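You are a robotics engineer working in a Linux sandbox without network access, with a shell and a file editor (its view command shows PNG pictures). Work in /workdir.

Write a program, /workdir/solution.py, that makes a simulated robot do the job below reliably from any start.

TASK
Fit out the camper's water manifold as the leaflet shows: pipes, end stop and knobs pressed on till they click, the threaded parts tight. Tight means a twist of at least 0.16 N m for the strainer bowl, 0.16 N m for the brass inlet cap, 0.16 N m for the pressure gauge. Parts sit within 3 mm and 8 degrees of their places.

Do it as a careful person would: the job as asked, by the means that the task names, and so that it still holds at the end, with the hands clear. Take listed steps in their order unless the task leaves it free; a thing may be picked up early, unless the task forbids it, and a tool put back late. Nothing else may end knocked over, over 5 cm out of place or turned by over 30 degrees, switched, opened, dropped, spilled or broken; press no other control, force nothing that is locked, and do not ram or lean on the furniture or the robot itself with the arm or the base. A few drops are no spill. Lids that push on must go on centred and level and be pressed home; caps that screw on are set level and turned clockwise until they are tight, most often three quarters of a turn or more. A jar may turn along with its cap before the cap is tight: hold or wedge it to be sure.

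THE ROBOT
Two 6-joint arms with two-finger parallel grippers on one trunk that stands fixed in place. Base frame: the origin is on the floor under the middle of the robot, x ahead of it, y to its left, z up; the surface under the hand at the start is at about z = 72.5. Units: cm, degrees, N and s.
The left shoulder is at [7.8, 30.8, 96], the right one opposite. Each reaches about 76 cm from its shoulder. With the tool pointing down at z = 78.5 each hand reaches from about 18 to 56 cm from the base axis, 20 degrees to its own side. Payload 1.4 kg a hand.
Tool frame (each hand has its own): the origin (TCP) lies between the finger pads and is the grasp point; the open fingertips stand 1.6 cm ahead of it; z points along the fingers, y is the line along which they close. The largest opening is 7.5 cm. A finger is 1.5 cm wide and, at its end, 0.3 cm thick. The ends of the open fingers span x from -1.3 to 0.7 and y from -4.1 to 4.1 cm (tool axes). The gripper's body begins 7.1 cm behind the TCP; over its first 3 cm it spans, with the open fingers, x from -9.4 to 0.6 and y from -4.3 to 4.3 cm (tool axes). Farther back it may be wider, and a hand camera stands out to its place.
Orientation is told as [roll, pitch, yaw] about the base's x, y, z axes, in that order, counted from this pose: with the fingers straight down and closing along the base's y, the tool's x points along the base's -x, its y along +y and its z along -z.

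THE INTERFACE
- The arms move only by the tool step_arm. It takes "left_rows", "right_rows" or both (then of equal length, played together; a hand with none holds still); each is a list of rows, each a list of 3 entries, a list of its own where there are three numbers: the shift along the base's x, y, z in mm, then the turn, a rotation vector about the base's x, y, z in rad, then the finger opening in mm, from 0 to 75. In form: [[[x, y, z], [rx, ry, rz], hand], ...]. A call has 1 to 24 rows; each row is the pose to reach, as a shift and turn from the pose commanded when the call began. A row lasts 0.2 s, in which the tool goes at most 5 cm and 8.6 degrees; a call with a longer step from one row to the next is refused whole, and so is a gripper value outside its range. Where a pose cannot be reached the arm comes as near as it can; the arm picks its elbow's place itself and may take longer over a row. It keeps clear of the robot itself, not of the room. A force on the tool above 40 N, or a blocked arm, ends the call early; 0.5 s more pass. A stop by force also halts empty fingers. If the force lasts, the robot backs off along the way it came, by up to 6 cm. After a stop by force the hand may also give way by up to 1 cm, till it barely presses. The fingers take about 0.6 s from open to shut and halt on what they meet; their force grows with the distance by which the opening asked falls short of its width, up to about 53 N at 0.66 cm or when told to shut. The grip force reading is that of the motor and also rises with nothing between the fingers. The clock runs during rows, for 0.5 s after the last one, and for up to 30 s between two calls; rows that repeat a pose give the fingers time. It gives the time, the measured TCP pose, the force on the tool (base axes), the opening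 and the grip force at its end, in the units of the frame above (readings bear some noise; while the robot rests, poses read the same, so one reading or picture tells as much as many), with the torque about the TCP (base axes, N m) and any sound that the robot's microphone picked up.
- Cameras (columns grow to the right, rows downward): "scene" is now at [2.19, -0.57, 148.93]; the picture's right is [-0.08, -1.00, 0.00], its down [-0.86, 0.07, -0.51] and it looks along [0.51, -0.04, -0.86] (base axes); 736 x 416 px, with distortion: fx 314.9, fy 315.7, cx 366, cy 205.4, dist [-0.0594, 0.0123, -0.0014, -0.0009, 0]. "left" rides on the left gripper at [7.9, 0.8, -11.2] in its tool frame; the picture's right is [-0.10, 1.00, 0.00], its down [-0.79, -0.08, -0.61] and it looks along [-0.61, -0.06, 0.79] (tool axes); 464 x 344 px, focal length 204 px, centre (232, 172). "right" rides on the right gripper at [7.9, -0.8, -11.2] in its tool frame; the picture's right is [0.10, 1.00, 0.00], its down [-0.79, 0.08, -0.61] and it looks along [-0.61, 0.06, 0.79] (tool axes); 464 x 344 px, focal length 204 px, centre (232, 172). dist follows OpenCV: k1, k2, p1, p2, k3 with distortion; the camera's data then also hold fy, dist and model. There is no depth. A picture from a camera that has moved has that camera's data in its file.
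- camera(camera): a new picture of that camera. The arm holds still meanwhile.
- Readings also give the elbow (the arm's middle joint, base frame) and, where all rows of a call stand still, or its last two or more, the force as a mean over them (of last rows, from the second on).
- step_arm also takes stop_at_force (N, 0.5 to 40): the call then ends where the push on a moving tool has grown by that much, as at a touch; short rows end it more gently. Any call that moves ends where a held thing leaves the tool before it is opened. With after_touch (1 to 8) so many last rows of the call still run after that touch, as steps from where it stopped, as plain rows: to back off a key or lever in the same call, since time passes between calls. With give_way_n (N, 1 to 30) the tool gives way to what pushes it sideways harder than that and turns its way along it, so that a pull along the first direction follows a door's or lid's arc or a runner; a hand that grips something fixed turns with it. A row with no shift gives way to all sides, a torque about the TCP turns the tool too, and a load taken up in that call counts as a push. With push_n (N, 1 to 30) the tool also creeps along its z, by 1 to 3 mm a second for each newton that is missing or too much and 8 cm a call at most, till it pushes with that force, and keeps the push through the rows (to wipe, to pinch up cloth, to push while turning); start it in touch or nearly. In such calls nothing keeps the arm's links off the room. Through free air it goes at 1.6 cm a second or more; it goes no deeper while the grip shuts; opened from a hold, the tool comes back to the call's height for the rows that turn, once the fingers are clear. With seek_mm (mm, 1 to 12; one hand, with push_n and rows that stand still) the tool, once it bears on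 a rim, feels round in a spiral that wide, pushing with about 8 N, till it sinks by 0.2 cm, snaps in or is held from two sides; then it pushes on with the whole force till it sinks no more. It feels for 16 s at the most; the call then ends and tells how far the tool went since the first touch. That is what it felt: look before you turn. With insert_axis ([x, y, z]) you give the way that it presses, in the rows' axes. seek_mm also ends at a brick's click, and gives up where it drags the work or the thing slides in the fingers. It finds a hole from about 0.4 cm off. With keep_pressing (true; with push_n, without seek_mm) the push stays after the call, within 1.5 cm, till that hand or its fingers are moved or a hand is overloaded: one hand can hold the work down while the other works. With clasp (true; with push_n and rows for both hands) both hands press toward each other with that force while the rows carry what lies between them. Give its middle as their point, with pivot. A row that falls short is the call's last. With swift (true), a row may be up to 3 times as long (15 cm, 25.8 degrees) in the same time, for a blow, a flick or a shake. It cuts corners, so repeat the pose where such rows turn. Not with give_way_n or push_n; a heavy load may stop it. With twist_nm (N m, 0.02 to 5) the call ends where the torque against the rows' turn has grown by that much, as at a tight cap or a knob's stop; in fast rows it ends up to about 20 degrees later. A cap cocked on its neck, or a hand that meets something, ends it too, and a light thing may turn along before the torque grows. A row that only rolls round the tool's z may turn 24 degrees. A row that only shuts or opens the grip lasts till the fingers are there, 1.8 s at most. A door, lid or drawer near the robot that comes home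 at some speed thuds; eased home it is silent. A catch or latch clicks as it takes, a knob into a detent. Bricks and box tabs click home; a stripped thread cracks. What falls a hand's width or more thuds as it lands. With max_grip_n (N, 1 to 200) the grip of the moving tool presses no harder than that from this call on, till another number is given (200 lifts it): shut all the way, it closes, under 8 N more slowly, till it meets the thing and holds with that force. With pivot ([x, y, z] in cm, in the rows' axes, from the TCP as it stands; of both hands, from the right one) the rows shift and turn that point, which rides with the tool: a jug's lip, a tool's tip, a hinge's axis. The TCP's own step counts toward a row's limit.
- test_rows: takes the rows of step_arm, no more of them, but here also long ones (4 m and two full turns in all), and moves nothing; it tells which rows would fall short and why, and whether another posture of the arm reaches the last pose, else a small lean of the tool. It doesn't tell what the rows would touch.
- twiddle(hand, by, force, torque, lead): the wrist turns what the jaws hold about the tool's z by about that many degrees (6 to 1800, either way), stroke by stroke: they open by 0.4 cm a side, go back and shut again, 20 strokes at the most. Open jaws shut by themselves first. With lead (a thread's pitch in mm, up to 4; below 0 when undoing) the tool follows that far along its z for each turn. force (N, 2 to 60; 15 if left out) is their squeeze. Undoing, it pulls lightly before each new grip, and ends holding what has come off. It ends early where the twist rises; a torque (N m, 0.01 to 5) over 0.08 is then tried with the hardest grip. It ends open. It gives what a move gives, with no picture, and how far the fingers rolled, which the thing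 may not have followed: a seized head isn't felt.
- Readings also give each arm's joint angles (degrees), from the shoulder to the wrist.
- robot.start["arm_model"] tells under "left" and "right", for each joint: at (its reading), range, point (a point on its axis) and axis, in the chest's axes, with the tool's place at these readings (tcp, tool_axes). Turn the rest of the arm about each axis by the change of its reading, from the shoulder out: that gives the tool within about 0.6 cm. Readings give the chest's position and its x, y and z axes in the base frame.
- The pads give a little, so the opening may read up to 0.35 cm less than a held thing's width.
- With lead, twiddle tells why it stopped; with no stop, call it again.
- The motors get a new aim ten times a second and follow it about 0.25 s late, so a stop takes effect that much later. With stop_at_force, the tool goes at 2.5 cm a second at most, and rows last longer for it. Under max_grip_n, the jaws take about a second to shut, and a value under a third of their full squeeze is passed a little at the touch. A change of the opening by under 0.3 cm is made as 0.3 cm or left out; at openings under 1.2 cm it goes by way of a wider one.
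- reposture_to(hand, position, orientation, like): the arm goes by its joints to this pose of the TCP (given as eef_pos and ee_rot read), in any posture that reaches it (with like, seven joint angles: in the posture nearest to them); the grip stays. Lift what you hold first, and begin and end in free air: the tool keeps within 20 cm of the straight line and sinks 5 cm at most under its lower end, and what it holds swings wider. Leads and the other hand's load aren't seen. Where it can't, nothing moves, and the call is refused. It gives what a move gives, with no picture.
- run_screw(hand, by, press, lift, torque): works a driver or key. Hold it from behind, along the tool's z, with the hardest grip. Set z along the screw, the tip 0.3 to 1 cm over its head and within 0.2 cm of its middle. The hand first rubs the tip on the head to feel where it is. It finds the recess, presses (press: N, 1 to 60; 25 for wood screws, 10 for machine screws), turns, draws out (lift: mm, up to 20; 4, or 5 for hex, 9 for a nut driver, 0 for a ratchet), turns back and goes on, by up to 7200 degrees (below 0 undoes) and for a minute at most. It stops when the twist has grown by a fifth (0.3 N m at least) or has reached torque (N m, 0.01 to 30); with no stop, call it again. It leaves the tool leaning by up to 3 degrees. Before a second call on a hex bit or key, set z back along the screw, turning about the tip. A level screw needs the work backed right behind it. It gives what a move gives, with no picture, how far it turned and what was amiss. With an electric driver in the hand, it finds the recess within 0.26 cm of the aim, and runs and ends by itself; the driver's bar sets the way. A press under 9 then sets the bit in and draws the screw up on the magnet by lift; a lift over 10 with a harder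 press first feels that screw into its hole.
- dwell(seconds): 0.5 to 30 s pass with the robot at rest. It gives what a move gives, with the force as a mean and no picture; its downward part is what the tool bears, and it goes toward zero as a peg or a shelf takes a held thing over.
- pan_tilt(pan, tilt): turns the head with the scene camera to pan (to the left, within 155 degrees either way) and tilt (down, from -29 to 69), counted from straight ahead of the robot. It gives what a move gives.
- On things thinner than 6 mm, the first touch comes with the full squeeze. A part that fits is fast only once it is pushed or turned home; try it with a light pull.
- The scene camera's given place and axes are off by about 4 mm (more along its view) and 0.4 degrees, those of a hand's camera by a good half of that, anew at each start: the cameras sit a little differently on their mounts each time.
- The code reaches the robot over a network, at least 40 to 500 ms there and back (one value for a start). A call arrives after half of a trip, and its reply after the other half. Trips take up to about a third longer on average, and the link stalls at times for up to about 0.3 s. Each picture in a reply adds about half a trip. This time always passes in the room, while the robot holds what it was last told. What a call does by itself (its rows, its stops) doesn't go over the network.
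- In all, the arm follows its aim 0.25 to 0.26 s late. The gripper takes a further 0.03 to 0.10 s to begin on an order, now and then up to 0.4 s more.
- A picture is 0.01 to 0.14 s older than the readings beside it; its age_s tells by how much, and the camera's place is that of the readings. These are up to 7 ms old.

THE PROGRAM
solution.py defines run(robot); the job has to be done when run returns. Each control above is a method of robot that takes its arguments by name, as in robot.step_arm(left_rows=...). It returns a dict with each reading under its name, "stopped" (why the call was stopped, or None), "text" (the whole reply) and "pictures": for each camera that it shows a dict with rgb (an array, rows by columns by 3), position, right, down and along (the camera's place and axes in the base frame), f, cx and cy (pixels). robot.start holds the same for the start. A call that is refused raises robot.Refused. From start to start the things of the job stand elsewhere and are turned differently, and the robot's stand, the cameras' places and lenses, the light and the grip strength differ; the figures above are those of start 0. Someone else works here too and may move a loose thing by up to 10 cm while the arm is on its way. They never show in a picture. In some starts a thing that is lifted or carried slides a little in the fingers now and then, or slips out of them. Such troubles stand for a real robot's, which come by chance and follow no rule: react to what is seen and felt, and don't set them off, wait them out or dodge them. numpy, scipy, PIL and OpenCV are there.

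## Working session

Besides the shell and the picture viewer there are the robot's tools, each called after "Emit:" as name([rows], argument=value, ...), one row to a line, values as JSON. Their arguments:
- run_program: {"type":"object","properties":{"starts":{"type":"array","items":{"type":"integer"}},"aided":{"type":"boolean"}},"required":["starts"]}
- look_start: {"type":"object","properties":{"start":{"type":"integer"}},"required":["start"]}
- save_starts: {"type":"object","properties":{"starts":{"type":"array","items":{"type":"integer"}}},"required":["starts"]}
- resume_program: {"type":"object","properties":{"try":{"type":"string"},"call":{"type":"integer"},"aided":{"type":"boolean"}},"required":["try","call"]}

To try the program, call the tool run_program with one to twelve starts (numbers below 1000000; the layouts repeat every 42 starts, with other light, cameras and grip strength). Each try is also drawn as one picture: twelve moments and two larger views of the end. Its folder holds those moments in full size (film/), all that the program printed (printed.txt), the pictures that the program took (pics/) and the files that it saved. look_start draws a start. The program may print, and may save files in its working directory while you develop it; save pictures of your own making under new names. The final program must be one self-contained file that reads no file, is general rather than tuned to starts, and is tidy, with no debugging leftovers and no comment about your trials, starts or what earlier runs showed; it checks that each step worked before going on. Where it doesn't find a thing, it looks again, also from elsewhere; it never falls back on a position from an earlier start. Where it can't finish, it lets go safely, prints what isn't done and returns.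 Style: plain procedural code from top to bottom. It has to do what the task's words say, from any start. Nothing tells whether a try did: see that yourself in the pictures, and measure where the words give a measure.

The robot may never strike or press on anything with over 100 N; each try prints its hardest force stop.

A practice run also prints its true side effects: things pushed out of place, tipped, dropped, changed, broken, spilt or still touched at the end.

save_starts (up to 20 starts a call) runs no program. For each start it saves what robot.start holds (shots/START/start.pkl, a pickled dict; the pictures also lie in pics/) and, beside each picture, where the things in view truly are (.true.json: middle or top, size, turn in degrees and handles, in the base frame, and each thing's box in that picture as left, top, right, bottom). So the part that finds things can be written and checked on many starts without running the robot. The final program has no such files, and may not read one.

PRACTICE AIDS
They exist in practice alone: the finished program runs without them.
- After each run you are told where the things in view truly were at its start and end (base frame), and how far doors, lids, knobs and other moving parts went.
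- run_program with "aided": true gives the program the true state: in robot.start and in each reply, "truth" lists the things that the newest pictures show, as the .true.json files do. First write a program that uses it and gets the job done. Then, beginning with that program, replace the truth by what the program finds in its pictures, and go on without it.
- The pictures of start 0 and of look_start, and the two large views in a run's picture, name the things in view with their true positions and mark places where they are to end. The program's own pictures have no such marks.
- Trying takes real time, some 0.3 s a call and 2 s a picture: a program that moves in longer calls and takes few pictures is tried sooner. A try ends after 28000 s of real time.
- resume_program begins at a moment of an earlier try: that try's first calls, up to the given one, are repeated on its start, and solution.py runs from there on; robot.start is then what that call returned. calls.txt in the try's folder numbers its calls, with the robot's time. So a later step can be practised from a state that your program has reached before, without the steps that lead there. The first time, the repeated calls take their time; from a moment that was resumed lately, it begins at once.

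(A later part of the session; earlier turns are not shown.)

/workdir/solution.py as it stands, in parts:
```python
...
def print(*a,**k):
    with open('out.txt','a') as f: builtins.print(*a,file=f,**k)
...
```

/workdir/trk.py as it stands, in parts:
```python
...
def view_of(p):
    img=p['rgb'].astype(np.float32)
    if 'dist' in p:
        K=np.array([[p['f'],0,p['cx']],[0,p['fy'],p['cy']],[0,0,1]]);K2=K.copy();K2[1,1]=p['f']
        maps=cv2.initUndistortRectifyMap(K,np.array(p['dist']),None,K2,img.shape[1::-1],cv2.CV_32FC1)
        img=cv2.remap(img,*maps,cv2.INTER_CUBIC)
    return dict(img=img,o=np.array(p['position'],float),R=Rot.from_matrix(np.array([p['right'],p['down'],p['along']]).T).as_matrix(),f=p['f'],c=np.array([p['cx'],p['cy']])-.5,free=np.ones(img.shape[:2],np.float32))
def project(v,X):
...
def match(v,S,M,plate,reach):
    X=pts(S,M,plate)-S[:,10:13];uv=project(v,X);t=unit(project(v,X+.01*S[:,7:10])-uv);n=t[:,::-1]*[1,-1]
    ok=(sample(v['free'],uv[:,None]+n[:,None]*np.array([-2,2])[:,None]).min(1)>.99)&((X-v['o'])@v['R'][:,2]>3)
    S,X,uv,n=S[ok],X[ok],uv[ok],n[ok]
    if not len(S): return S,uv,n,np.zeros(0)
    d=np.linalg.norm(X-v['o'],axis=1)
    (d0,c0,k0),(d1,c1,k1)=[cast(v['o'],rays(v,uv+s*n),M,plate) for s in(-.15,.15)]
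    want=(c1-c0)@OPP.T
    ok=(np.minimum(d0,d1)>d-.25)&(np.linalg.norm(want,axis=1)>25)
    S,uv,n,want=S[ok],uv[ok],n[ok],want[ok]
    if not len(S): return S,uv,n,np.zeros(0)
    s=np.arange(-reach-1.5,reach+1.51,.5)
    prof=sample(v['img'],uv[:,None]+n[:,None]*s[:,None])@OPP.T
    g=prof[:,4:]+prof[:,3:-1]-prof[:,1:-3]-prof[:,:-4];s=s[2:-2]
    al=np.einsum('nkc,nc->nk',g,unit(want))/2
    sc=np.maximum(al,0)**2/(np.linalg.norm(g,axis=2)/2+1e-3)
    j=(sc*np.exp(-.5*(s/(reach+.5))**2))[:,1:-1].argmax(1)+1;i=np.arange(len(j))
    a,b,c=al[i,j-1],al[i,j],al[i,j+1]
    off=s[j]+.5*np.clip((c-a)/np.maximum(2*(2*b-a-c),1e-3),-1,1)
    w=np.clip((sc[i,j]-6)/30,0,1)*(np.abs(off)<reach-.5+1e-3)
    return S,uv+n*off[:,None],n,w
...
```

```bash
cd /workdir; mkdir -p src; cat > src/a_head.py <<'E'
"""Fits out the camper water manifold in the order of its leaflet.

The head camera finds the panel and the loose parts. The panel's outline in the hand pictures tells where
the hands truly are, and each part's outline tells where it lies or how it sits between the fingers.
Lengths are in cm, angles in radians.
"""
import cv2
import numpy as np
from scipy.spatial import ConvexHull
from scipy.spatial.transform import Rotation

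DEG = np.pi / 180
UP = np.array([0.0, 0.0, 1.0])
TABLE = 72.5
SIDE = {"left": 1, "right": -1}

BLUE, RED, WHITE, BRASS = (45, 90, 190), (190, 40, 35), (175, 172, 162), (160, 110, 20)
GREY, DARK, WOOD, GLASS = (100, 102, 102), (45, 45, 45), (145, 112, 72), (112, 126, 128)

# A part is a stack of drums (from, to, radius, bore, colour), counted from the end that goes on first.
SHAPES = {
    "blue pipe": [(0, 6.5, 0.79, 0.55, (35, 65, 140))],
    "red pipe": [(0, 6.5, 0.79, 0.55, (150, 30, 25))],
    "end stop": [(0, 2.3, 0.79, 0, GREY), (2.3, 3.8, 1.15, 0, GREY)],
    "blue knob": [(0, 1.3, 1.0, 0, (25, 50, 110)), (1.3, 2.2, 1.46, 0, BLUE)],
    "red knob": [(0, 1.3, 1.0, 0, (110, 20, 15)), (1.3, 2.2, 1.46, 0, RED)],
    "screen": [(0, 3.6, 1.3, 1.1, (85, 85, 85))],
    "bowl": [(0, 0.9, 2.45, 0, (25, 25, 25)), (0.9, 4.4, 2.4, 0, GLASS)],
    "cap": [(0, 1.5, 1.65, 0, BRASS)],
    "gauge": [(0, 1.4, 0.7, 0, BRASS), (1.4, 3.5, 2.1, 0, WHITE)],
}

# The leaflet's steps: each part with its seat (x, y and height of the rim, from the panel's middle).
STEPS = [
    [("blue pipe", 4.0, 5.5, 4.9), ("blue pipe", 4.0, 0.8, 4.9), ("red pipe", 4.0, -3.9, 4.9),
     ("red pipe", 4.0, -8.6, 4.9), ("end stop", 4.0, -13.5, 4.9)],
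    [("red knob", -3.8, -8.6, 5.3), ("red knob", -3.8, -3.9, 5.3),
     ("blue knob", -3.8, 0.8, 5.3), ("blue knob", -3.8, 5.5, 5.3)],
    [("screen", 3.6, 11.8, 5.2)],
    [("bowl", 3.6, 11.8, 4.55)],
    [("gauge", -3.8, -14.0, 5.4), ("cap", -4.2, 11.8, 4.8)],
]
PLATE = np.array([7.65, 16.5, 0.82])

# The hand in its tool axes; the finger is the one on the +y side, shut.
TOOL_DOWN = np.diag([-1.0, 1.0, -1.0])
FINGER = np.array([[0.7, 0, 1.6], [0.7, 0.25, 1.6], [-0.2, 0, 1.6], [0.7, 0.6, -0.7], [0.7, 0, -0.7],
                   [-2.45, 0, -0.7], [0.7, 2.75, -6], [0.7, 0, -6], [-4.5, 0, -2.8], [-7.5, 0, -6]])
PAD = np.array([0.0, 0.0, 1.1])
JOINT_LOW = DEG * np.array([-140, -80, -66, -170, -82, -112])
JOINT_HIGH = DEG * np.array([140, 112, 80, -6, 82, 112])
STICTION = DEG * np.array([0.3, 0.6, -0.65, 0.65, 0.35, 0.3])


class Setback(Exception):
    """A step did not work out."""


# ---------------------------------------------------------------- geometry

def unit(v):
    return v / np.maximum(np.linalg.norm(v, axis=-1, keepdims=True), 1e-9)


def turn(vector):
    return cv2.Rodrigues(np.array(vector, float))[0]


def turn_vector(matrix):
    return Rotation.from_matrix(matrix).as_rotvec()


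def angle_between(a, b):
    return np.arccos(np.clip(unit(a) @ unit(b), -1, 1))


def swing(a, b):
    """The shortest turn that takes direction a to direction b."""
    return turn(unit(np.cross(a, b)) * angle_between(a, b))


def drum(start, end, radius, colour, bore=0, edges="tbs"):
    """A cylinder as one row; edges names those to track: top, bottom, sides, inner rim."""
    return [*start, *end, radius, bore, *colour, *[e in edges for e in "tbsi"]]


def post(x, y, low, high, radius, colour, bore=0, edges="tbs"):
    return drum([x, y, low], [x, y, high], radius, colour, bore, edges)


def part_drums(kind, foot, axis):
    return np.array([drum(foot + low * axis, foot + high * axis, radius, colour, bore)
                     for low, high, radius, bore, colour in SHAPES[kind]], float)


def length_of(kind):
    return SHAPES[kind][-1][1]


def radius_of(kind):
    return SHAPES[kind][-1][2]


def panel_drums(origin, axes):
    rows = []
    for y, colour in zip((5.5, 0.8, -3.9, -8.6, -13.5), (BLUE, BLUE, RED, RED, GREY)):
        rows += [post(4, y, 4.57, 4.89, 1.3, colour, 0.8), post(4, y, 0.8, 4.57, 1.31, WHITE, 0.8, "s"),
                 drum([-3.8, y, 2.04], [4, y, 2.04], 0.91, WHITE, 0, "s")]
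        if colour != GREY:
            rows += [post(-3.8, y, 4.04, 4.37, 1.24, colour), post(-3.8, y, 2, 4.04, 1.28, WHITE, 0, "s"),
                     post(-3.8, y, 4.37, 5.27, 0.38, BRASS), post(-3.8, y, 0.8, 2, 0.9, WHITE, 0, "")]
    rows += [post(-3.8, -14, 4.37, 5.38, 1.19, BRASS, 0.72), post(-3.8, -14, 0.8, 4.37, 1.17, WHITE, 0, ""),
             post(-4.2, 11.8, 3.8, 4.79, 1.24, BRASS), post(-4.2, 11.8, 0.8, 3.8, 1.45, BRASS, 0, ""),
             post(3.6, 11.8, 0.8, 3.72, 2.6, WHITE), post(3.6, 11.8, 3.72, 4.55, 1.97, WHITE, 1.7, "t"),
             post(3.6, 11.8, 3.72, 5.1, 0.9, WHITE, 0, ""),
             drum([-3.8, 7.5, 2.35], [-3.8, -0.8, 2.35], 1.31, WHITE, 0, "s"),
             drum([-3.8, -2.3, 2.35], [-3.8, -15.3, 2.35], 1.31, WHITE, 0, "s"),
             drum([-4.2, 11.8, 2.04], [3.6, 11.8, 2.04], 0.9, WHITE, 0, ""),
             drum([-3.8, 7, 2.04], [3.6, 11.8, 2.04], 0.9, WHITE, 0, "")]
    drums = np.array(rows, float)
    drums[:, :6] = (drums[:, :6].reshape(-1, 3) @ axes.T + origin).reshape(-1, 6)
    return drums


def box_corners(origin, axes, size):
    """The corners of a box that stands on its origin; size is half its length, half its width, its height."""
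    return origin + (np.array([[x, y, z] for x in (-1, 1) for y in (-1, 1) for z in (0, 1)]) * size) @ axes.T


def drum_distance(points, drums):
    """The distance of each point from the nearest drum, below zero inside one."""
    axes = drums[:, 3:6] - drums[:, :3]
    half = np.linalg.norm(axes, axis=1) / 2
    offset = points[:, None] - (drums[:, :3] + axes / 2)
    along = np.abs((offset * unit(axes)).sum(2))
    across = np.sqrt(np.maximum((offset ** 2).sum(2) - along ** 2, 0)) - drums[:, 6]
    along = along - half
    return (np.hypot(np.maximum(across, 0), np.maximum(along, 0)) + np.minimum(np.maximum(across, along), 0)).min(1)


E
cat > src/b_kin.py <<'E'
# ---------------------------------------------------------------- the arms' kinematics and their errors

def shoulder(hand):
    return np.array([6.0, 30.0 * SIDE[hand], 96.0])


def bearing(hand, point):
    return np.arctan2(point[1] - shoulder(hand)[1], point[0] - shoulder(hand)[0])


def links(hand, q):
    """The places of shoulder, elbow, wrist, hand and TCP, and the tool's axes."""
    axes, points = np.eye(3), [shoulder(hand)]
    for vector, link in (([0, 0, q[0]], [2, 0, 0]), ([0, q[1], 0], [0, 0, 26.4]),
                         ([0, q[2], 0], [24.5, 0, 6]), ([0, q[3], 0], [0, 0, -7.4])):
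        axes = axes @ turn(vector)
        points.append(points[-1] + axes @ link)
    axes = axes @ turn([q[4], 0, 0]) @ turn([0, 0, q[5]]) @ TOOL_DOWN
    return np.array(points[1:] + [points[-1] + axes @ [4.4, 0, 16.63]]), axes


def forward(hand, q):
    points, axes = links(hand, q)
    return points[-1], axes


def inverse(hand, tcp, axes):
    """The joint angles for a tool pose; beyond the arm's reach they are those of the stretched arm."""
    wrist = tcp - axes @ [4.4, 0, 16.63] - shoulder(hand)
    yaw = np.arctan2(wrist[1], wrist[0])
    m = turn([0, 0, -yaw]) @ axes @ TOOL_DOWN
    pitch = np.arctan2(m[0, 2], m[2, 2])
    out, up = np.hypot(*wrist[:2]) - 2 + 7.4 * np.sin(pitch), wrist[2] + 7.4 * np.cos(pitch)
    upper, fore = 26.4, np.hypot(24.5, 6)
    bend = np.arccos(np.clip((out ** 2 + up ** 2 - upper ** 2 - fore ** 2) / (2 * upper * fore), -1, 1))
    lean = np.arctan2(out, up) - np.arctan2(fore * np.sin(bend), upper + fore * np.cos(bend))
    elbow = bend - np.arctan2(24.5, 6)
    return np.array([yaw, lean, elbow, pitch - lean - elbow, np.arcsin(np.clip(-m[1, 2], -1, 1)),
                     np.arctan2(m[1, 0], m[1, 1])])


def joint_room(q):
    return min((q - JOINT_LOW).min(), (JOINT_HIGH - q).min())


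def read_pose(reply, hand):
    angles = Rotation.from_euler("xyz", reply[hand + "_ee_rot"], degrees=True)
    return np.array(reply[hand + "_eef_pos"]), angles.as_matrix() @ TOOL_DOWN


def new_arm(start, hand):
    """An arm's state. Its errors are: joint offsets (6), sag (3), shift of the base (3), turn of the camera (3)."""
    tcp, axes = read_pose(start, hand)
    picture = start["pictures"][hand]
    lens_axes = axes.T @ np.array([picture["right"], picture["down"], picture["along"]]).T
    spread = np.r_[DEG * np.array([1, 1.5, 2, 3, 3, 4]), [0.15 * DEG] * 3, [0.5] * 3, [0.25 * DEG] * 3]
    return {"hand": hand, "aim": (tcp, axes), "aim known": False, "opening": 7.5, "held": None,
            "lens": axes.T @ (picture["position"] - tcp), "lens axes": turn(turn_vector(lens_axes)),
            "errors": np.r_[np.zeros(6), DEG * np.array([0.33, 0.28, 0.5]), np.zeros(6)],
            "doubt": np.diag(spread ** 2), "play": np.zeros(6)}


def true_pose(arm, q, errors=None):
    """Where the tool truly is when the motors read q."""
    errors = arm["errors"] + np.r_[arm["play"], np.zeros(9)] if errors is None else errors
    out = links(arm["hand"], q)[0] @ [np.cos(q[0]), np.sin(q[0]), 0]
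    weights = 0.098 * np.array([0, 1.05, 0.55, 1.1, 0.2])
    torques = np.array([weights[j:] @ (out[j:] - out[j]) + 0.13 for j in range(3)])
    tcp, axes = forward(arm["hand"], q + errors[:6] + np.r_[0, errors[6:9] * torques, 0, 0])
    return tcp + errors[9:12], axes @ turn(errors[12:15])


def joints_for(arm, tcp, axes):
    """The motor readings at which the tool truly has this pose."""
    aim, aim_axes = tcp, axes
    for _ in range(4):
        q = inverse(arm["hand"], aim, aim_axes)
        (read, read_axes), (real, real_axes) = forward(arm["hand"], q), true_pose(arm, q)
        aim, aim_axes = tcp + read - real, axes @ real_axes.T @ read_axes
    return inverse(arm["hand"], aim, aim_axes)


def joints_now(job, arm):
    return inverse(arm["hand"], *read_pose(job["reply"], arm["hand"]))


def pose_now(job, arm):
    return true_pose(arm, joints_now(job, arm))


def lens_pose(arm, tcp, axes):
    return tcp + axes @ arm["lens"], axes @ arm["lens axes"]


E
cat > src/c_vis.py <<'E'
# ---------------------------------------------------------------- fitting outlines to pictures

OPPONENT = np.array([[0.3, 0.4, 0.3], [0.7, -0.7, 0], [0.4, 0.4, -0.8]])


def new_view(picture):
    """A picture without distortion, with its camera's data."""
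    image, f = picture["rgb"].astype(np.float32), picture["f"]
    if "dist" in picture:
        ideal = np.array([[f, 0, picture["cx"]], [0, f, picture["cy"]], [0, 0, 1]])
        real = ideal + np.diag([0, picture["fy"] - f, 0])
        maps = cv2.initUndistortRectifyMap(real, np.array(picture["dist"]), None, ideal, image.shape[1::-1], cv2.CV_32F)
        image = cv2.remap(image, *maps, cv2.INTER_CUBIC)
    axes = np.array([picture["right"], picture["down"], picture["along"]]).T
    return {"image": image, "f": f, "centre": np.array([picture["cx"], picture["cy"]]) - 0.5, "blocks": [],
            "at": np.array(picture["position"], float), "axes": turn(turn_vector(axes)),
            "free": np.ones(image.shape[:2], np.float32)}


def project(view, points):
    seen = (points - view["at"]) @ view["axes"]
    return seen[..., :2] / np.maximum(seen[..., 2:], 0.1) * view["f"] + view["centre"]


def rays(view, pixels):
    flat = (pixels - view["centre"]) / view["f"]
    return unit(np.concatenate([flat, np.ones_like(flat[..., :1])], -1) @ view["axes"].T)


def on_level(view, pixels, height):
    """Where the rays through these pixels meet a level plane."""
    ways = rays(view, np.asarray(pixels, float))
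    return view["at"] + ways * (height - view["at"][2]) / np.minimum(ways[..., 2:], -1e-3)


def sample(image, pixels):
    """The image's values at a two-dimensional array of pixels; zero outside."""
    return cv2.remap(image, pixels.astype(np.float32), None, cv2.INTER_LINEAR, borderValue=0)


def cast(view, pixels, drums, blocks):
    """The depth and colour that the drums and the dark convex blocks would show at these pixels."""
    ways = rays(view, pixels)
    axes = drums[:, 3:6] - drums[:, :3]
    offset = view["at"] - drums[:, :3]
    start, rate = (offset * unit(axes)).sum(1), ways @ unit(axes).T + 1e-9
    a, b, c = 1.000001 - rate ** 2, ways @ offset.T - rate * start, (offset ** 2).sum(1) - start ** 2
    outer, inner = [np.sqrt(np.maximum(b * b - a * (c - drums[:, k] ** 2), 0)) for k in (6, 7)]
    ends = -start / rate, (np.linalg.norm(axes, axis=1) - start) / rate
    enter = np.maximum((-b - outer) / a, np.minimum(*ends))
    in_bore = np.abs(enter * a + b) < inner
    enter = np.where(in_bore, (inner - b) / a, enter)
    enter[(enter >= np.minimum((outer - b) / a, np.maximum(*ends))) | (enter < 0)] = 1e4
    ray, nearest = np.arange(len(ways)), enter.argmin(1)
    depth = enter[ray, nearest]
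    colour = drums[nearest, 8:11] * np.where(in_bore[ray, nearest], 0.5, 1)[:, None]
    colour[depth == 1e4] = WOOD
    for planes in blocks:
        rate = ways @ planes[:, :3].T + 1e-9
        meet = -(planes[:, :3] @ view["at"] + planes[:, 3]) / rate
        enter = np.where(rate < 0, meet, 0).max(1)
        hit = (enter < np.where(rate > 0, meet, 1e4).min(1)) & (enter < depth)
        depth[hit], colour[hit] = enter[hit], DARK
    return depth, colour


def outline(view, drums, spacing):
    """Points on the drums' edges, as rows of place, tangent and the shift that rounds a corner off."""
    rows = [np.zeros((0, 9))]
    for row in drums:
        start, end, radius = row[:3], row[3:6], row[6]
        axis, to_lens = unit(end - start), view["at"] - (start + end) / 2
        density = view["f"] / max(np.linalg.norm(to_lens), 12) / spacing
        across = to_lens - (to_lens @ axis) * axis
        front, side = unit(across), np.cross(axis, unit(across))
        angles = np.linspace(0, 2 * np.pi, max(int(6.3 * radius * density), 10), endpoint=False)[:, None]
        out, tangent = np.cos(angles) * front + np.sin(angles) * side, np.cos(angles) * side - np.sin(angles) * front
        for wanted, middle, rim, corner in ((row[11], end, radius, out + axis), (row[12], start, radius, out - axis),
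                                            (row[14], end, row[7], axis - out)):
            if wanted:
                normal = unit(np.cross(tangent, middle + rim * out - view["at"]))
                jut = (normal * corner).sum(1, keepdims=True)
                rows.append(np.c_[middle + rim * out, tangent, -0.09 * normal * (jut - np.clip(jut, -1, 1))])
        lean = radius / max(np.linalg.norm(across), 1e-6)
        count = int(np.linalg.norm(end - start) * density * (front @ unit(to_lens)) + 0.5)
        if row[13] and lean < 1 and count:
            spine = start + (np.arange(count)[:, None] + 0.5) / count * (end - start)
            for sign in (-1, 1):
                flank = radius * (lean * front + sign * np.sqrt(1 - lean ** 2) * side)
                rows.append(np.c_[spine + flank, np.tile(np.r_[axis, 0, 0, 0], (count, 1))])
    return np.vstack(rows)


def plate_outline(origin, axes):
    rows = []
    for along, count in ((0, 20), (1, 46)):
        way, out = np.eye(3)[along], np.eye(3)[1 - along]
        for t in np.linspace(-0.93, 0.93, count):
            rows += [np.r_[origin + axes @ (PLATE * (t * way + sign * out + top * UP)), axes @ way,
                           -0.05 * axes @ (sign * out + (2 * top - 1) * UP)] for sign in (-1, 1) for top in (0, 1)]
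    return np.array(rows)


def image_normals(view, points, tangents):
    return unit(project(view, points + 0.01 * tangents) - project(view, points))[:, ::-1] * [1, -1]


def visible_edges(view, rows, drums, blocks):
    """Those outline points that show: place, normal in the picture, and the change of colour to expect."""
    pixels, normals = project(view, rows[:, :3]), image_normals(view, rows[:, :3], rows[:, 3:6])
    keep = sample(view["free"], pixels[:, None] + normals[:, None] * [[-1.5], [0], [1.5]]).min(1) > 0.99
    keep &= (rows[:, :3] - view["at"]) @ view["axes"][:, 2] > 3
    rows, pixels, normals = rows[keep], pixels[keep], normals[keep]
    before, after = [cast(view, pixels + s * normals, drums, blocks + view["blocks"]) for s in (-0.15, 0.15)]
    change = (after[1] - before[1]) @ OPPONENT.T
    keep = np.minimum(before[0], after[0]) > np.linalg.norm(rows[:, :3] - view["at"], axis=1) - 0.4
    keep &= np.linalg.norm(change, axis=1) > 25
    return (rows[:, :3] + rows[:, 6:])[keep], normals[keep], unit(change[keep])


def find_edges(view, points, normals, changes, reach):
    """For each point the pixel of the best matching edge along its normal, and a weight."""
    if not len(points):
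        return np.zeros((0, 2)), np.zeros(0)
    pixels, steps = project(view, points), np.arange(-reach - 1.5, reach + 1.6, 0.5)
    line = sample(view["image"], pixels[:, None] + normals[:, None] * steps[:, None]) @ OPPONENT.T
    slope, steps = (line[:, 4:] + line[:, 3:-1] - line[:, 1:-3] - line[:, :-4]) / 2, steps[2:-2]
    agree = np.einsum("nkc,nc->nk", slope, changes)
    score = np.maximum(agree, 0) ** 2 / (np.linalg.norm(slope, axis=2) + 1e-3)
    best = (score * np.exp(-0.5 * (steps / (reach + 0.5)) ** 2))[:, 1:-1].argmax(1) + 1
    each = np.arange(len(best))
    a, b, c = agree[each, best - 1], agree[each, best], agree[each, best + 1]
    shift = steps[best] + 0.5 * np.clip((c - a) / np.maximum(2 * (2 * b - a - c), 1e-3), -1, 1)
    return pixels + normals * shift[:, None], np.clip((score[each, best] - 4) / 20, 0, 1) * (np.abs(shift) < reach)


def pixel_rates(view, points, normals, pivot):
    """How far each point moves along its normal for a shift (3) and a turn about the pivot (3)."""
    seen = (points - view["at"]) @ view["axes"]
    rate = np.c_[normals, -(normals * seen[:, :2]).sum(1) / seen[:, 2]] * view["f"] / seen[:, 2:] @ view["axes"].T
    return np.c_[rate, np.cross(points - pivot, rate)]


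def fit_motion(view, edges_at, pivot, freedom, reaches, start=None):
    """The shift and turn about the pivot that brings an outline onto the picture's edges.

    The columns of freedom are the motions allowed, each one standard deviation long; edges_at(motion) gives
    the visible edges. Returns the multiples of those columns, their information, and the share and number
    of the points that match.
    """
    amounts = np.zeros(freedom.shape[1]) if start is None else start
    for reach in reaches:
        points, normals, changes = edges_at(freedom @ amounts)
        targets, strength = find_edges(view, points, normals, changes, reach)
        rates = pixel_rates(view, points, normals, pivot + (freedom @ amounts)[:3]) @ freedom
        misses = ((targets - project(view, points)) * normals).sum(1)
        for scale in (reach, reach / 2, reach / 3, reach / 3):
            weights = strength / (1 + (misses / scale) ** 2) ** 2
            information = rates.T @ (rates * weights[:, None])
            step = np.linalg.solve(information + np.eye(len(amounts)), rates.T @ (weights * misses) - amounts)
            amounts, misses = amounts + step, misses - rates @ step
    matched = np.sum((strength > 0.15) & (np.abs(misses) < 0.9))
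    return amounts, information, matched / max(len(points), 1), matched


def panel_edges(job, view, origin, axes, others):
    drums = panel_drums(origin, axes)
    rows = np.vstack([outline(view, drums, 3), plate_outline(origin, axes)])
    drums = np.vstack([drums] + [part_drums(p["kind"], origin + axes @ job["axes"].T @ (p["foot"] - job["origin"]),
                                            axes @ job["axes"].T @ p["axis"]) for p in others])
    return visible_edges(view, rows, np.vstack([drums] + view.get("held", [])),
                         [ConvexHull(box_corners(origin, axes, PLATE)).equations])


def fit_panel(job, view, freedom, reaches, start=None):
    others = [p for p in job["parts"] if p["state"] != "held"]

    def edges_at(motion):
        spin = turn(motion[3:])
        return panel_edges(job, view, job["origin"] + motion[:3], spin @ job["axes"], others)

    return fit_motion(view, edges_at, job["origin"], freedom, reaches, start)


def surroundings(job, without=None):
    """The drums of the panel and of all parts at rest."""
    return np.vstack([panel_drums(job["origin"], job["axes"])] + [
        part_drums(p["kind"], p["foot"], p["axis"]) for p in job["parts"] if p is not without and p["state"] != "held"])


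def fit_part(job, view, part, foot, axis, pivot, freedom, reaches):
    """Refines a part's pose from this guess. Returns foot, axis, and the share and number of matching points."""
    others = surroundings(job, part)
    plate = [ConvexHull(box_corners(job["origin"], job["axes"], PLATE)).equations]

    def pose_at(motion):
        return pivot + motion[:3] + turn(motion[3:]) @ (foot - pivot), turn(motion[3:]) @ axis

    def edges_at(motion):
        drums = part_drums(part["kind"], *pose_at(motion))
        return visible_edges(view, outline(view, drums, 1), np.vstack([drums, others]), plate)

    amounts, _, share, count = fit_motion(view, edges_at, pivot, freedom, reaches)
    return *pose_at(freedom @ amounts), share, count


def hand_view(arm, picture, tcp, axes, width):
    """A hand's picture as seen from this tool pose, with the hand's own body and load as things in the way."""
    view = new_view(picture)
    view["at"], view["axes"] = lens_pose(arm, tcp, axes)
    fingers = [tcp + ((piece + [0, width / 2, 0]) * [1, sign, 1]) @ axes.T
               for sign in (-1, 1) for piece in (FINGER[:6], FINGER[3:])]
    body = box_corners(tcp + axes @ [-4.3, 0, -10], axes, [5, 7, 4.3])
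    view["blocks"] = [ConvexHull(points).equations for points in fingers + [body]]
    covered = np.zeros(view["free"].shape, np.uint8)
    for points in fingers + [body]:
        cv2.fillConvexPoly(covered, cv2.convexHull(np.round(project(view, points)).astype(np.int32)), 1)
    view["covered"] = cv2.dilate(covered, np.ones((5, 5))) > 0
    view["free"] -= cv2.morphologyEx(covered, cv2.MORPH_GRADIENT, np.ones((3, 3)))
    if arm["held"]:
        foot, axis = arm["held"]["in hand"]
        view["held"] = [part_drums(arm["held"]["kind"], tcp + axes @ foot, axes @ axis)]
    return view


def panel_motions(job, arm, q, errors):
    """How the panel seems to move in the hand's picture for a change of each of the arm's errors."""
    tcp, axes = true_pose(arm, q, errors)
    columns = []
    for change in 1e-4 * np.eye(len(errors)):
        other, other_axes = true_pose(arm, q, errors + change)
        spin = axes @ other_axes.T
        columns.append(1e4 * np.r_[tcp + spin @ (job["origin"] - other) - job["origin"], turn_vector(spin)])
    return np.array(columns).T


def locate_hand(job, arm, picture, reaches=(5, 3, 2), guess=None):
    """Learns the arm's errors from where the panel shows in its picture, and returns the corrected view."""
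    q, width = joints_now(job, arm), job["reply"][arm["hand"] + "_width"]
    play = np.eye(15, 6) * DEG * np.array([0.14, 0.07, 0.07, 0.12, 0.14, 0.12])
    causes = np.c_[np.linalg.cholesky(arm["doubt"]), play]
    view = hand_view(arm, picture, *true_pose(arm, q, arm["errors"]), width)
    freedom = panel_motions(job, arm, q, arm["errors"]) @ causes
    start = None if guess is None else np.linalg.lstsq(freedom, guess, rcond=None)[0]
    amounts, information, share, count = fit_panel(job, view, freedom, reaches, start)
    arm["play"], good = np.zeros(6), share > 0.4 and count > 40
    if good:
        arm["errors"] = arm["errors"] + causes[:, :15] @ amounts[:15]
        arm["play"] = (play @ amounts[15:])[:6]
        if guess is None:
            spread = np.linalg.inv(0.3 * information + np.eye(21))[:15, :15]
            arm["doubt"] = causes[:, :15] @ spread @ causes[:, :15].T + 0.01 * play @ play.T
    view = hand_view(arm, picture, *true_pose(arm, q), width)
    view["anchored"] = good
    trace('locate', arm['hand'], round(share, 2), count, 'play', arm['play'] / DEG)  # dev
    return view


def colour_masks(image):
    """Where the picture is clearly blue, and clearly red."""
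    red, green, blue = np.moveaxis(image / (image.sum(2, keepdims=True) + 30), 2, 0)
    return blue - red > 0.15, red - 1.6 * green > 0.12


def rough_panel_motion(job, view):
    """The turn of the camera that lays the panel's coloured rings onto those in the picture, as a panel's motion."""
    drums = panel_drums(job["origin"], job["axes"])
    rings = [drums[(drums[:, 8:11] == colour).all(1), 3:6] for colour in (BLUE, RED)]
    maps = [cv2.GaussianBlur(mask.astype(np.float32), None, 4) for mask in colour_masks(view["image"])]
    best, angles = (-1, None), DEG * np.arange(-12, 12.1, 0.6)
    nods = Rotation.from_rotvec([view["axes"] @ [a, b, 0] for a in angles for b in angles]).as_matrix()
    for roll in DEG * np.arange(-14, 15, 2):
        spins = nods @ turn(view["axes"][:, 2] * roll)
        score = sum(np.sqrt(sample(m, project(view, view["at"] + (r - view["at"]) @ spins.transpose(0, 2, 1)))).sum(1)
                    for m, r in zip(maps, rings))
        best = max(best, (score.max(), spins[score.argmax()]), key=lambda pair: pair[0])
    return np.r_[(best[1] - np.eye(3)) @ (job["origin"] - view["at"]), turn_vector(best[1])]


def locate_lens(arm, picture, width):
    """Finds where the camera sits on the hand from the outline of the fingers."""
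    view = new_view(picture)
    view["at"], view["axes"] = arm["lens"], arm["lens axes"]
    points, tangents, outward = [], [], []
    for sign in (-1, 1):
        for start, end, out in (([0.7, 0.3, 1], [0.7, 0.52, -0.3], 1), ([0.7, 0.76, -1.2], [0.7, 1.92, -4], 1),
                                ([-0.65, 0, 1.15], [-2.55, 0, -0.8], -1)):
            line = (np.linspace(start, end, 15) + [0, width / 2, 0]) * [1, sign, 1]
            points += list(line)
            tangents += [unit(line[1] - line[0])] * 15
            outward += [[0, sign * out, 0]] * 15
    points, tangents = np.array(points), np.array(tangents)
    normals = image_normals(view, points, tangents)
    normals *= np.sign(((project(view, points + outward) - project(view, points)) * normals).sum(1))[:, None]
    brighter = np.tile(unit(OPPONENT @ np.subtract(WHITE, DARK)), (len(points), 1))
    freedom = 0.6 * np.eye(6, 3)
    amounts, _, share, _ = fit_motion(view, lambda motion: (points + motion[:3], normals, brighter),
                                      np.zeros(3), freedom, (12, 8, 4, 2))
    trace('lens', share, freedom @ amounts)  # dev
    if share > 0.6:
        arm["lens"] = arm["lens"] - (freedom @ amounts)[:3]
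    return share > 0.6


E
cat > src/d_move.py <<'E'
# ---------------------------------------------------------------- moving

def play_rows(job, arm, poses, **options):
    """Sends poses, as the motors read them, in calls of 24 rows; stops at the first call that ends early."""
    for first in range(0, len(poses), 24):
        (aim, aim_axes), batch = arm["aim"], poses[first:first + 24]
        rows = [[(10 * (tcp - aim)).tolist(), turn_vector(axes @ aim_axes.T).tolist(), 10 * arm["opening"]]
                for tcp, axes in batch]
        job["reply"] = reply = job["robot"].step_arm(**{arm["hand"] + "_rows": rows}, **options)
        arm["aim"] = batch[-1]
        trace_move(arm, reply, options)  # dev
        if reply["stopped"] or set(options) - {"max_grip_n"}:
            arm["aim"], arm["aim known"] = read_pose(reply, arm["hand"]), False
            break
    return job["reply"]


def joint_line(hand, start, end, pace=1.0):
    """Poses along a straight line in the joints, close enough to each other to be rows."""
    count = max(int(np.abs(end - start).max() / (8 * DEG * pace)), 1)
    while True:
        poses = [forward(hand, q) for q in np.linspace(start, end, count + 1)]
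        if all(np.linalg.norm(a[0] - b[0]) < 4.5 * pace and np.linalg.norm(turn_vector(a[1] @ b[1].T)) < 0.14 * pace
               for a, b in zip(poses, poses[1:])):
            return poses[1:]
        count += 1 + count // 8


def straight_line(start, end, step):
    """Poses along a straight line in space, at most step apart."""
    shift, spin = end[0] - start[0], turn_vector(end[1] @ start[1].T)
    count = int(max(np.linalg.norm(shift) / step, np.linalg.norm(spin) / 0.1)) + 1
    return [(start[0] + t * shift, turn(t * spin) @ start[1]) for t in np.arange(1, count + 1) / count]


def shaken(hand, poses, sizes):
    """The poses with a small to and fro in every joint, which keeps the joints from sticking."""
    return [forward(hand, inverse(hand, *pose) + (-1) ** k * size * STICTION)
            for k, (pose, size) in enumerate(zip(poses, sizes))]


def glide(job, arm, tcp, axes, step=1.5, **options):
    """Moves straight to a true pose."""
    end = forward(arm["hand"], joints_for(arm, tcp, axes))
    return play_rows(job, arm, straight_line(arm["aim"], end, step), **options)


def settle(job, arm, tcp, axes, within=0.1, size=2.6, tries=3):
    """Moves to a true pose nearby and shakes the joints' friction out, till the tool is within so much of it."""
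    hand = arm["hand"]
    end = forward(hand, joints_for(arm, tcp, axes))
    for _ in range(tries):
        way = straight_line(arm["aim"], end, 1.5)
        if play_rows(job, arm, way + shaken(hand, [end] * 18, np.r_[np.linspace(size, 0.6, 17), 0]))["stopped"]:
            raise Setback("the arm met something")
        read, read_axes = read_pose(job["reply"], hand)
        trust = 0.4 if arm["aim known"] and np.linalg.norm(read - end[0]) < 0.4 else 1
        arm["aim"] = end[0] + trust * (read - end[0]), turn(trust * turn_vector(read_axes @ end[1].T)) @ end[1]
        arm["aim known"] = True
        trace('  settle', 10 * (read - end[0]))  # dev
        if np.linalg.norm((read - end[0]) * [1, 1, 0.5]) < within:
            break


def set_fingers(job, arm, opening, force=200):
    arm["opening"] = float(np.clip(opening, 0, 7.5))
    return play_rows(job, arm, [arm["aim"]] * 3, max_grip_n=force)[arm["hand"] + "_width"]


def tool_axes(yaw, tilt, roll=0.0):
    """The tool leaning forward by tilt in the direction yaw, and rolled about that direction."""
    return turn([0, 0, yaw]) @ turn([roll, 0, 0]) @ turn([0, -tilt, 0]) @ TOOL_DOWN


def snap(job, camera):
    reply = job["robot"].camera(camera=camera)
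    trace_picture(job, camera, reply)  # dev
    return reply["pictures"][camera]


def look(job, arm):
    return locate_hand(job, arm, snap(job, arm["hand"]))


E
cat > src/dev.py <<'E'
import pickle, copy, time
np.set_printoptions(precision=2,suppress=True,linewidth=200)
LOG=[];NCALL=[0];TRUTH=[[]]
def trace(*a):
    with open('out.txt','a') as f: print(f'[{NCALL[0]}]',*[round(float(x),2) if isinstance(x,(float,np.floating)) else x for x in a],file=f)
def trace_move(arm,r,options):
    NCALL[0]+=1;TRUTH[0]=r.get('truth',[])
    extra=[l for l in r['text'].split('\n') if not l.startswith(('left','right','chest','head','time','stops so far'))]
    h=arm['hand']
    if extra or r['stopped'] or options: trace('   >>',options,extra,r[h+'_eef_pos'],'F',r[h+'_contact_force'],'M',r[h+'_moment'],'w',r[h+'_width'],r[h+'_grasp_force'])
def trace_picture(job,cam,r):
    NCALL[0]+=1;TRUTH[0]=r.get('truth',[])
    with open('log.pkl','ab') as f: pickle.dump(dict(n=NCALL[0],cam=cam,pic=r['pictures'][cam],truth=r.get('truth'),job={k:v for k,v in job.items() if k!='robot'}),f)
def truth_near(p):
    T=[t for t in TRUTH[0] if t['size'][0]<5]
    return min(T,key=lambda t:np.linalg.norm(np.array(t['centre'])-p)) if T else None
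def tr(job,tag,part,foot,axis,*more):
    c=foot+axis*length_of(part['kind'])/2;t=truth_near(c)
    trace(tag,part['kind'],'foot',foot-job['origin'],'axis',axis/DEG if axis[2]>.9 else axis,*more,*(['| err mm',10*(c-t['centre']),'tilt',t['tilt'],t['foot_top_z']] if t else []))
E
cat > x3.py <<'E'
NAMES={'blue pipe':'blue pipe','red pipe':'red pipe','end stop':'end stop','blue valve knob':'blue knob','red valve knob':'red knob','strainer screen':'screen','strainer bowl':'bowl','brass inlet cap':'cap','pressure gauge':'gauge'}
TIP={'blue pipe':4.3,'red pipe':4.3,'blue knob':.8,'red knob':.8,'cap':.3,'screen':1.7,'bowl':2.2,'gauge':1.6}
def go(job,arm,tcp,axes):
    h=arm['hand'];arm['play']=np.zeros(6)
    return play_rows(job,arm,joint_line(h,inverse(h,*arm['aim']),joints_for(arm,np.array(tcp,float),axes)))
def setup(robot,hands=SIDE):
    job=dict(robot=robot,reply=robot.start,arms={h:new_arm(robot.start,h) for h in SIDE},parts=[],axes=np.eye(3))
    for h,arm in job['arms'].items(): park(job,arm)
    snap(job,'scene')
    for t in TRUTH[0]:
        if t['name']=='manifold panel': job['origin']=np.array([round(t['centre'][0]-4.35)+4.35,t['centre'][1],TABLE])
        if t['name'] in NAMES and t['tilt']<5: job['parts'].append(dict(kind=NAMES[t['name']],foot=np.array(t['centre'][:2]+t['foot_top_z'][:1]),axis=UP,state='loose'))
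    for h in hands:
        arm=job['arms'][h];s=SIDE[h]
        for i,(d,t,y) in enumerate([([-4,8,19],18,0),([-1,8,14],25,35),([1,6,14],30,-25)]):
            p=job['origin']+np.array(d)*[1,s,1];go(job,arm,p,tool_axes(bearing(h,p)+y*s*DEG,t*DEG))
            pic=snap(job,h)
            if i==0:
                locate_lens(arm,pic,job['reply'][h+'_width'])
                v=hand_view(arm,pic,*pose_now(job,arm),7.5)
                locate_hand(job,arm,pic,(6,4,3),rough_panel_motion(job,v))
            locate_hand(job,arm,pic)
        trace(arm['errors'][:9]/DEG,arm['errors'][9:12])
        park(job,arm)
    return job
def park(job,arm):
    p=np.array([14,54*SIDE[arm['hand']],98.]);go(job,arm,p,tool_axes(bearing(arm['hand'],p),0))
def pick(job,arm,part,tilt,dyaw=0):
    k=part['kind'];h=arm['hand'];R=tool_axes(bearing(h,part['foot'])+dyaw*DEG,tilt*DEG)
    def at(): return part['foot']+UP*(TIP[k]+.5*np.cos(tilt*DEG)+.7*np.sin(tilt*DEG))-R@PAD
    arm['opening']=min(2*radius_of(k)+2.2,7.5)
    go(job,arm,at()*[1,1,0]+[0,0,90],R);glide(job,arm,at()+UP*3.5,R);settle(job,arm,at()+UP*3.5,R,.3)
    v=look(job,arm)
    f,a,sh,n=fit_part(job,v,part,part['foot'],UP,part['foot'],np.diag([.5,.5,.2,.005,.005,.005]),(6,3,2));tr(job,'see',part,f,a,sh,n)
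    part['foot']=f
    settle(job,arm,at(),R,.15,2)
    v=look(job,arm)
    f,a,sh,n=fit_part(job,v,part,part['foot'],UP,part['foot'],np.diag([.3,.3,.2,.005,.005,.005]),(4,3,2));tr(job,'see2',part,f,a,sh,n)
    w=set_fingers(job,arm,0);p,R2=pose_now(job,arm)
    part['in hand']=(R2.T@(f-p)*[1,0,1],unit(R2.T@UP*[1,0,1]));part['state']='held';arm['held']=part
    trace('in hand',*part['in hand'])
    glide(job,arm,at()+UP*3,R,.4);glide(job,arm,at()*[1,1,0]+[0,0,90],R)
def held(job,arm):
    part=arm['held'];v=look(job,arm);p,R=pose_now(job,arm);f,a=part['in hand']
    fr=np.kron(np.eye(2),R)@np.diag([.3,.1,.3,.02,.08,.02])
    f,a,sh,n=fit_part(job,v,part,p+R@f,R@a,p+R@PAD,fr,(5,3,2));tr(job,'held',part,f,a,sh,n,'moved',10*(R.T@(f-p)-part['in hand'][0]))
    part['in hand']=(R.T@(f-p),R.T@a);return f,a
def over(arm,foot,R):
    f,a=arm['held']['in hand'];R=swing(R@a,UP)@R;return foot-R@f,R
def hover(job,arm,seat,tilt,dyaw=0,gap=.5):
    S=job['origin']+seat[1:];R=tool_axes(bearing(arm['hand'],S)+dyaw*DEG,tilt*DEG)
    go(job,arm,*over(arm,S+UP*7,R));settle(job,arm,*over(arm,S+UP*(gap+.7),R),.3)
    for i in range(2):
        held(job,arm);settle(job,arm,*over(arm,S+UP*gap,R))
    held(job,arm)
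    return S,R
def state(job,arm,tag):
    p,R=pose_now(job,arm);f,a=arm['held']['in hand'];tr(job,tag,arm['held'],p+R@f,R@a,job['reply'][arm['hand']+'_contact_force'])
def release(job,arm):
    part=arm['held'];p,R=pose_now(job,arm);f,a=part['in hand'];part.update(foot=p+R@f,axis=R@a,state='fitted');arm['held']=None
    set_fingers(job,arm,2*radius_of(part['kind'])+1.4);glide(job,arm,p+UP*4,R,.5)
    v=look(job,arm);f,a,sh,n=fit_part(job,v,part,part['foot'],UP,part['foot'],np.diag([.3,.3,.3,.05,.05,.05]),(6,3,2));tr(job,'END',part,f,a,sh,n);part['foot']=f
    glide(job,arm,p*[1,1,0]+[0,0,92],R)
def nearest(job,kind):
    return min([p for p in job['parts'] if p['kind']==kind and p['state']=='loose'],key=lambda p:p['foot'][0])
E
cat > x3a.py <<'E'
def run(robot):
    job=setup(robot)
    for h,seats in (('right',STEPS[0][:4]),('left',STEPS[1])):
      arm=job['arms'][h]
      for i,seat in enumerate(seats):
        part=nearest(job,seat[0]);pick(job,arm,part,30)
        S,R=hover(job,arm,seat,30)
        if i%2==0:
            for z in np.arange(0,-5,-.4):
                r=glide(job,arm,*over(arm,S+UP*z,R),.1);state(job,arm,f'z{z:.1f}')
                if r['stopped'] or 'click' in r['text']: break
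        else:
            r=glide(job,arm,*over(arm,S+UP*-.8,R),.1);state(job,arm,'touch')
            r=play_rows(job,arm,[arm['aim']]*5,push_n=25,seek_mm=4,insert_axis=[0,0,-1]);state(job,arm,'seek')
        held(job,arm)
        release(job,arm)
      park(job,arm)
E
cat src/a_head.py src/dev.py src/b_kin.py src/c_vis.py src/d_move.py x3.py x3a.py > solution.py
```

```text
(no output)
```

Emit:
run_program(starts=[21], aided=true)

```text
start 21: the program crashed; ended at 7 s after 3 calls; force stops 0; side effects: none; picture: runs/007_start21/film.png
truly, at the start (base frame, cm): strainer screen middle [29.1, 27.3, 74.3], turned -62.0 degrees; blue pipe middle [42.1, -24.5, 76.3], turned -76.0 degrees; blue valve knob middle [36.4, 22.8, 73.6], turned -90.0 degrees; blue pipe middle [47.3, -23.2, 76.3], turned -76.0 degrees; blue valve knob middle [34.4, 31.6, 73.6], turned -109.0 degrees; red pipe middle [43.7, -30.9, 76.3], turned -76.0 degrees; red valve knob middle [40.8, 30.8, 73.6], turned -54.0 degrees; red pipe middle [48.9, -29.6, 76.3], turned -76.0 degrees; red valve knob middle [50.2, 39.7, 73.6], turned -156.0 degrees; end stop middle [60.8, -28.9, 73.5], turned 126.0 degrees; strainer bowl middle [63.7, 10.4, 74.7], turned 4.0 degrees; brass inlet cap middle [34.2, -17.4, 73.2], turned -22.0 degrees; pressure gauge middle [37.4, -1.2, 74.2], turned 111.0 degrees; pump head middle [37.5, -60.0, 75.0], turned -90.0 degrees; manifold panel middle [49.4, 3.0, 75.4], turned -90.0 degrees; furred valve plate middle [49.5, -61.0, 73.1], turned -90.0 degrees
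truly, at the end (base frame, cm): strainer screen middle [29.1, 27.3, 74.3], turned -62.0 degrees; blue pipe middle [42.1, -24.5, 76.3], turned -76.0 degrees; blue valve knob middle [36.4, 22.8, 73.6], turned -90.0 degrees; blue pipe middle [47.3, -23.2, 76.3], turned -76.0 degrees; blue valve knob middle [34.4, 31.6, 73.6], turned -109.0 degrees; red pipe middle [43.7, -30.9, 76.3], turned -76.0 degrees; red valve knob middle [40.8, 30.8, 73.6], turned -54.0 degrees; red pipe middle [48.9, -29.6, 76.3], turned -76.0 degrees; red valve knob middle [50.2, 39.7, 73.6], turned -156.0 degrees; end stop middle [60.8, -28.9, 73.5], turned 126.0 degrees; strainer bowl middle [63.7, 10.4, 74.7], turned 4.0 degrees; brass inlet cap middle [34.2, -17.4, 73.2], turned -22.0 degrees; pressure gauge middle [37.4, -1.2, 74.2], turned 111.0 degrees; pump head middle [37.5, -60.0, 75.0], turned -90.0 degrees; furred valve plate middle [49.5, -61.0, 73.1], turned -90.0 degrees
Traceback (most recent call last):
  File "solution.py", line 708, in run
    job=setup(robot)
  File "solution.py", line 657, in setup
    p=job['origin']+np.array(d)*[1,s,1];go(job,arm,p,tool_axes(bearing(h,p)+y*s*DEG,t*DEG))
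      ~~~^^^^^^^^^^
KeyError: 'origin'
```

```bash
cd /workdir; grep -v -e settle -e locate runs/007*/out.txt | cut -c1-330 | head -70
```

```text
grep: runs/007*/out.txt: No such file or directory
```

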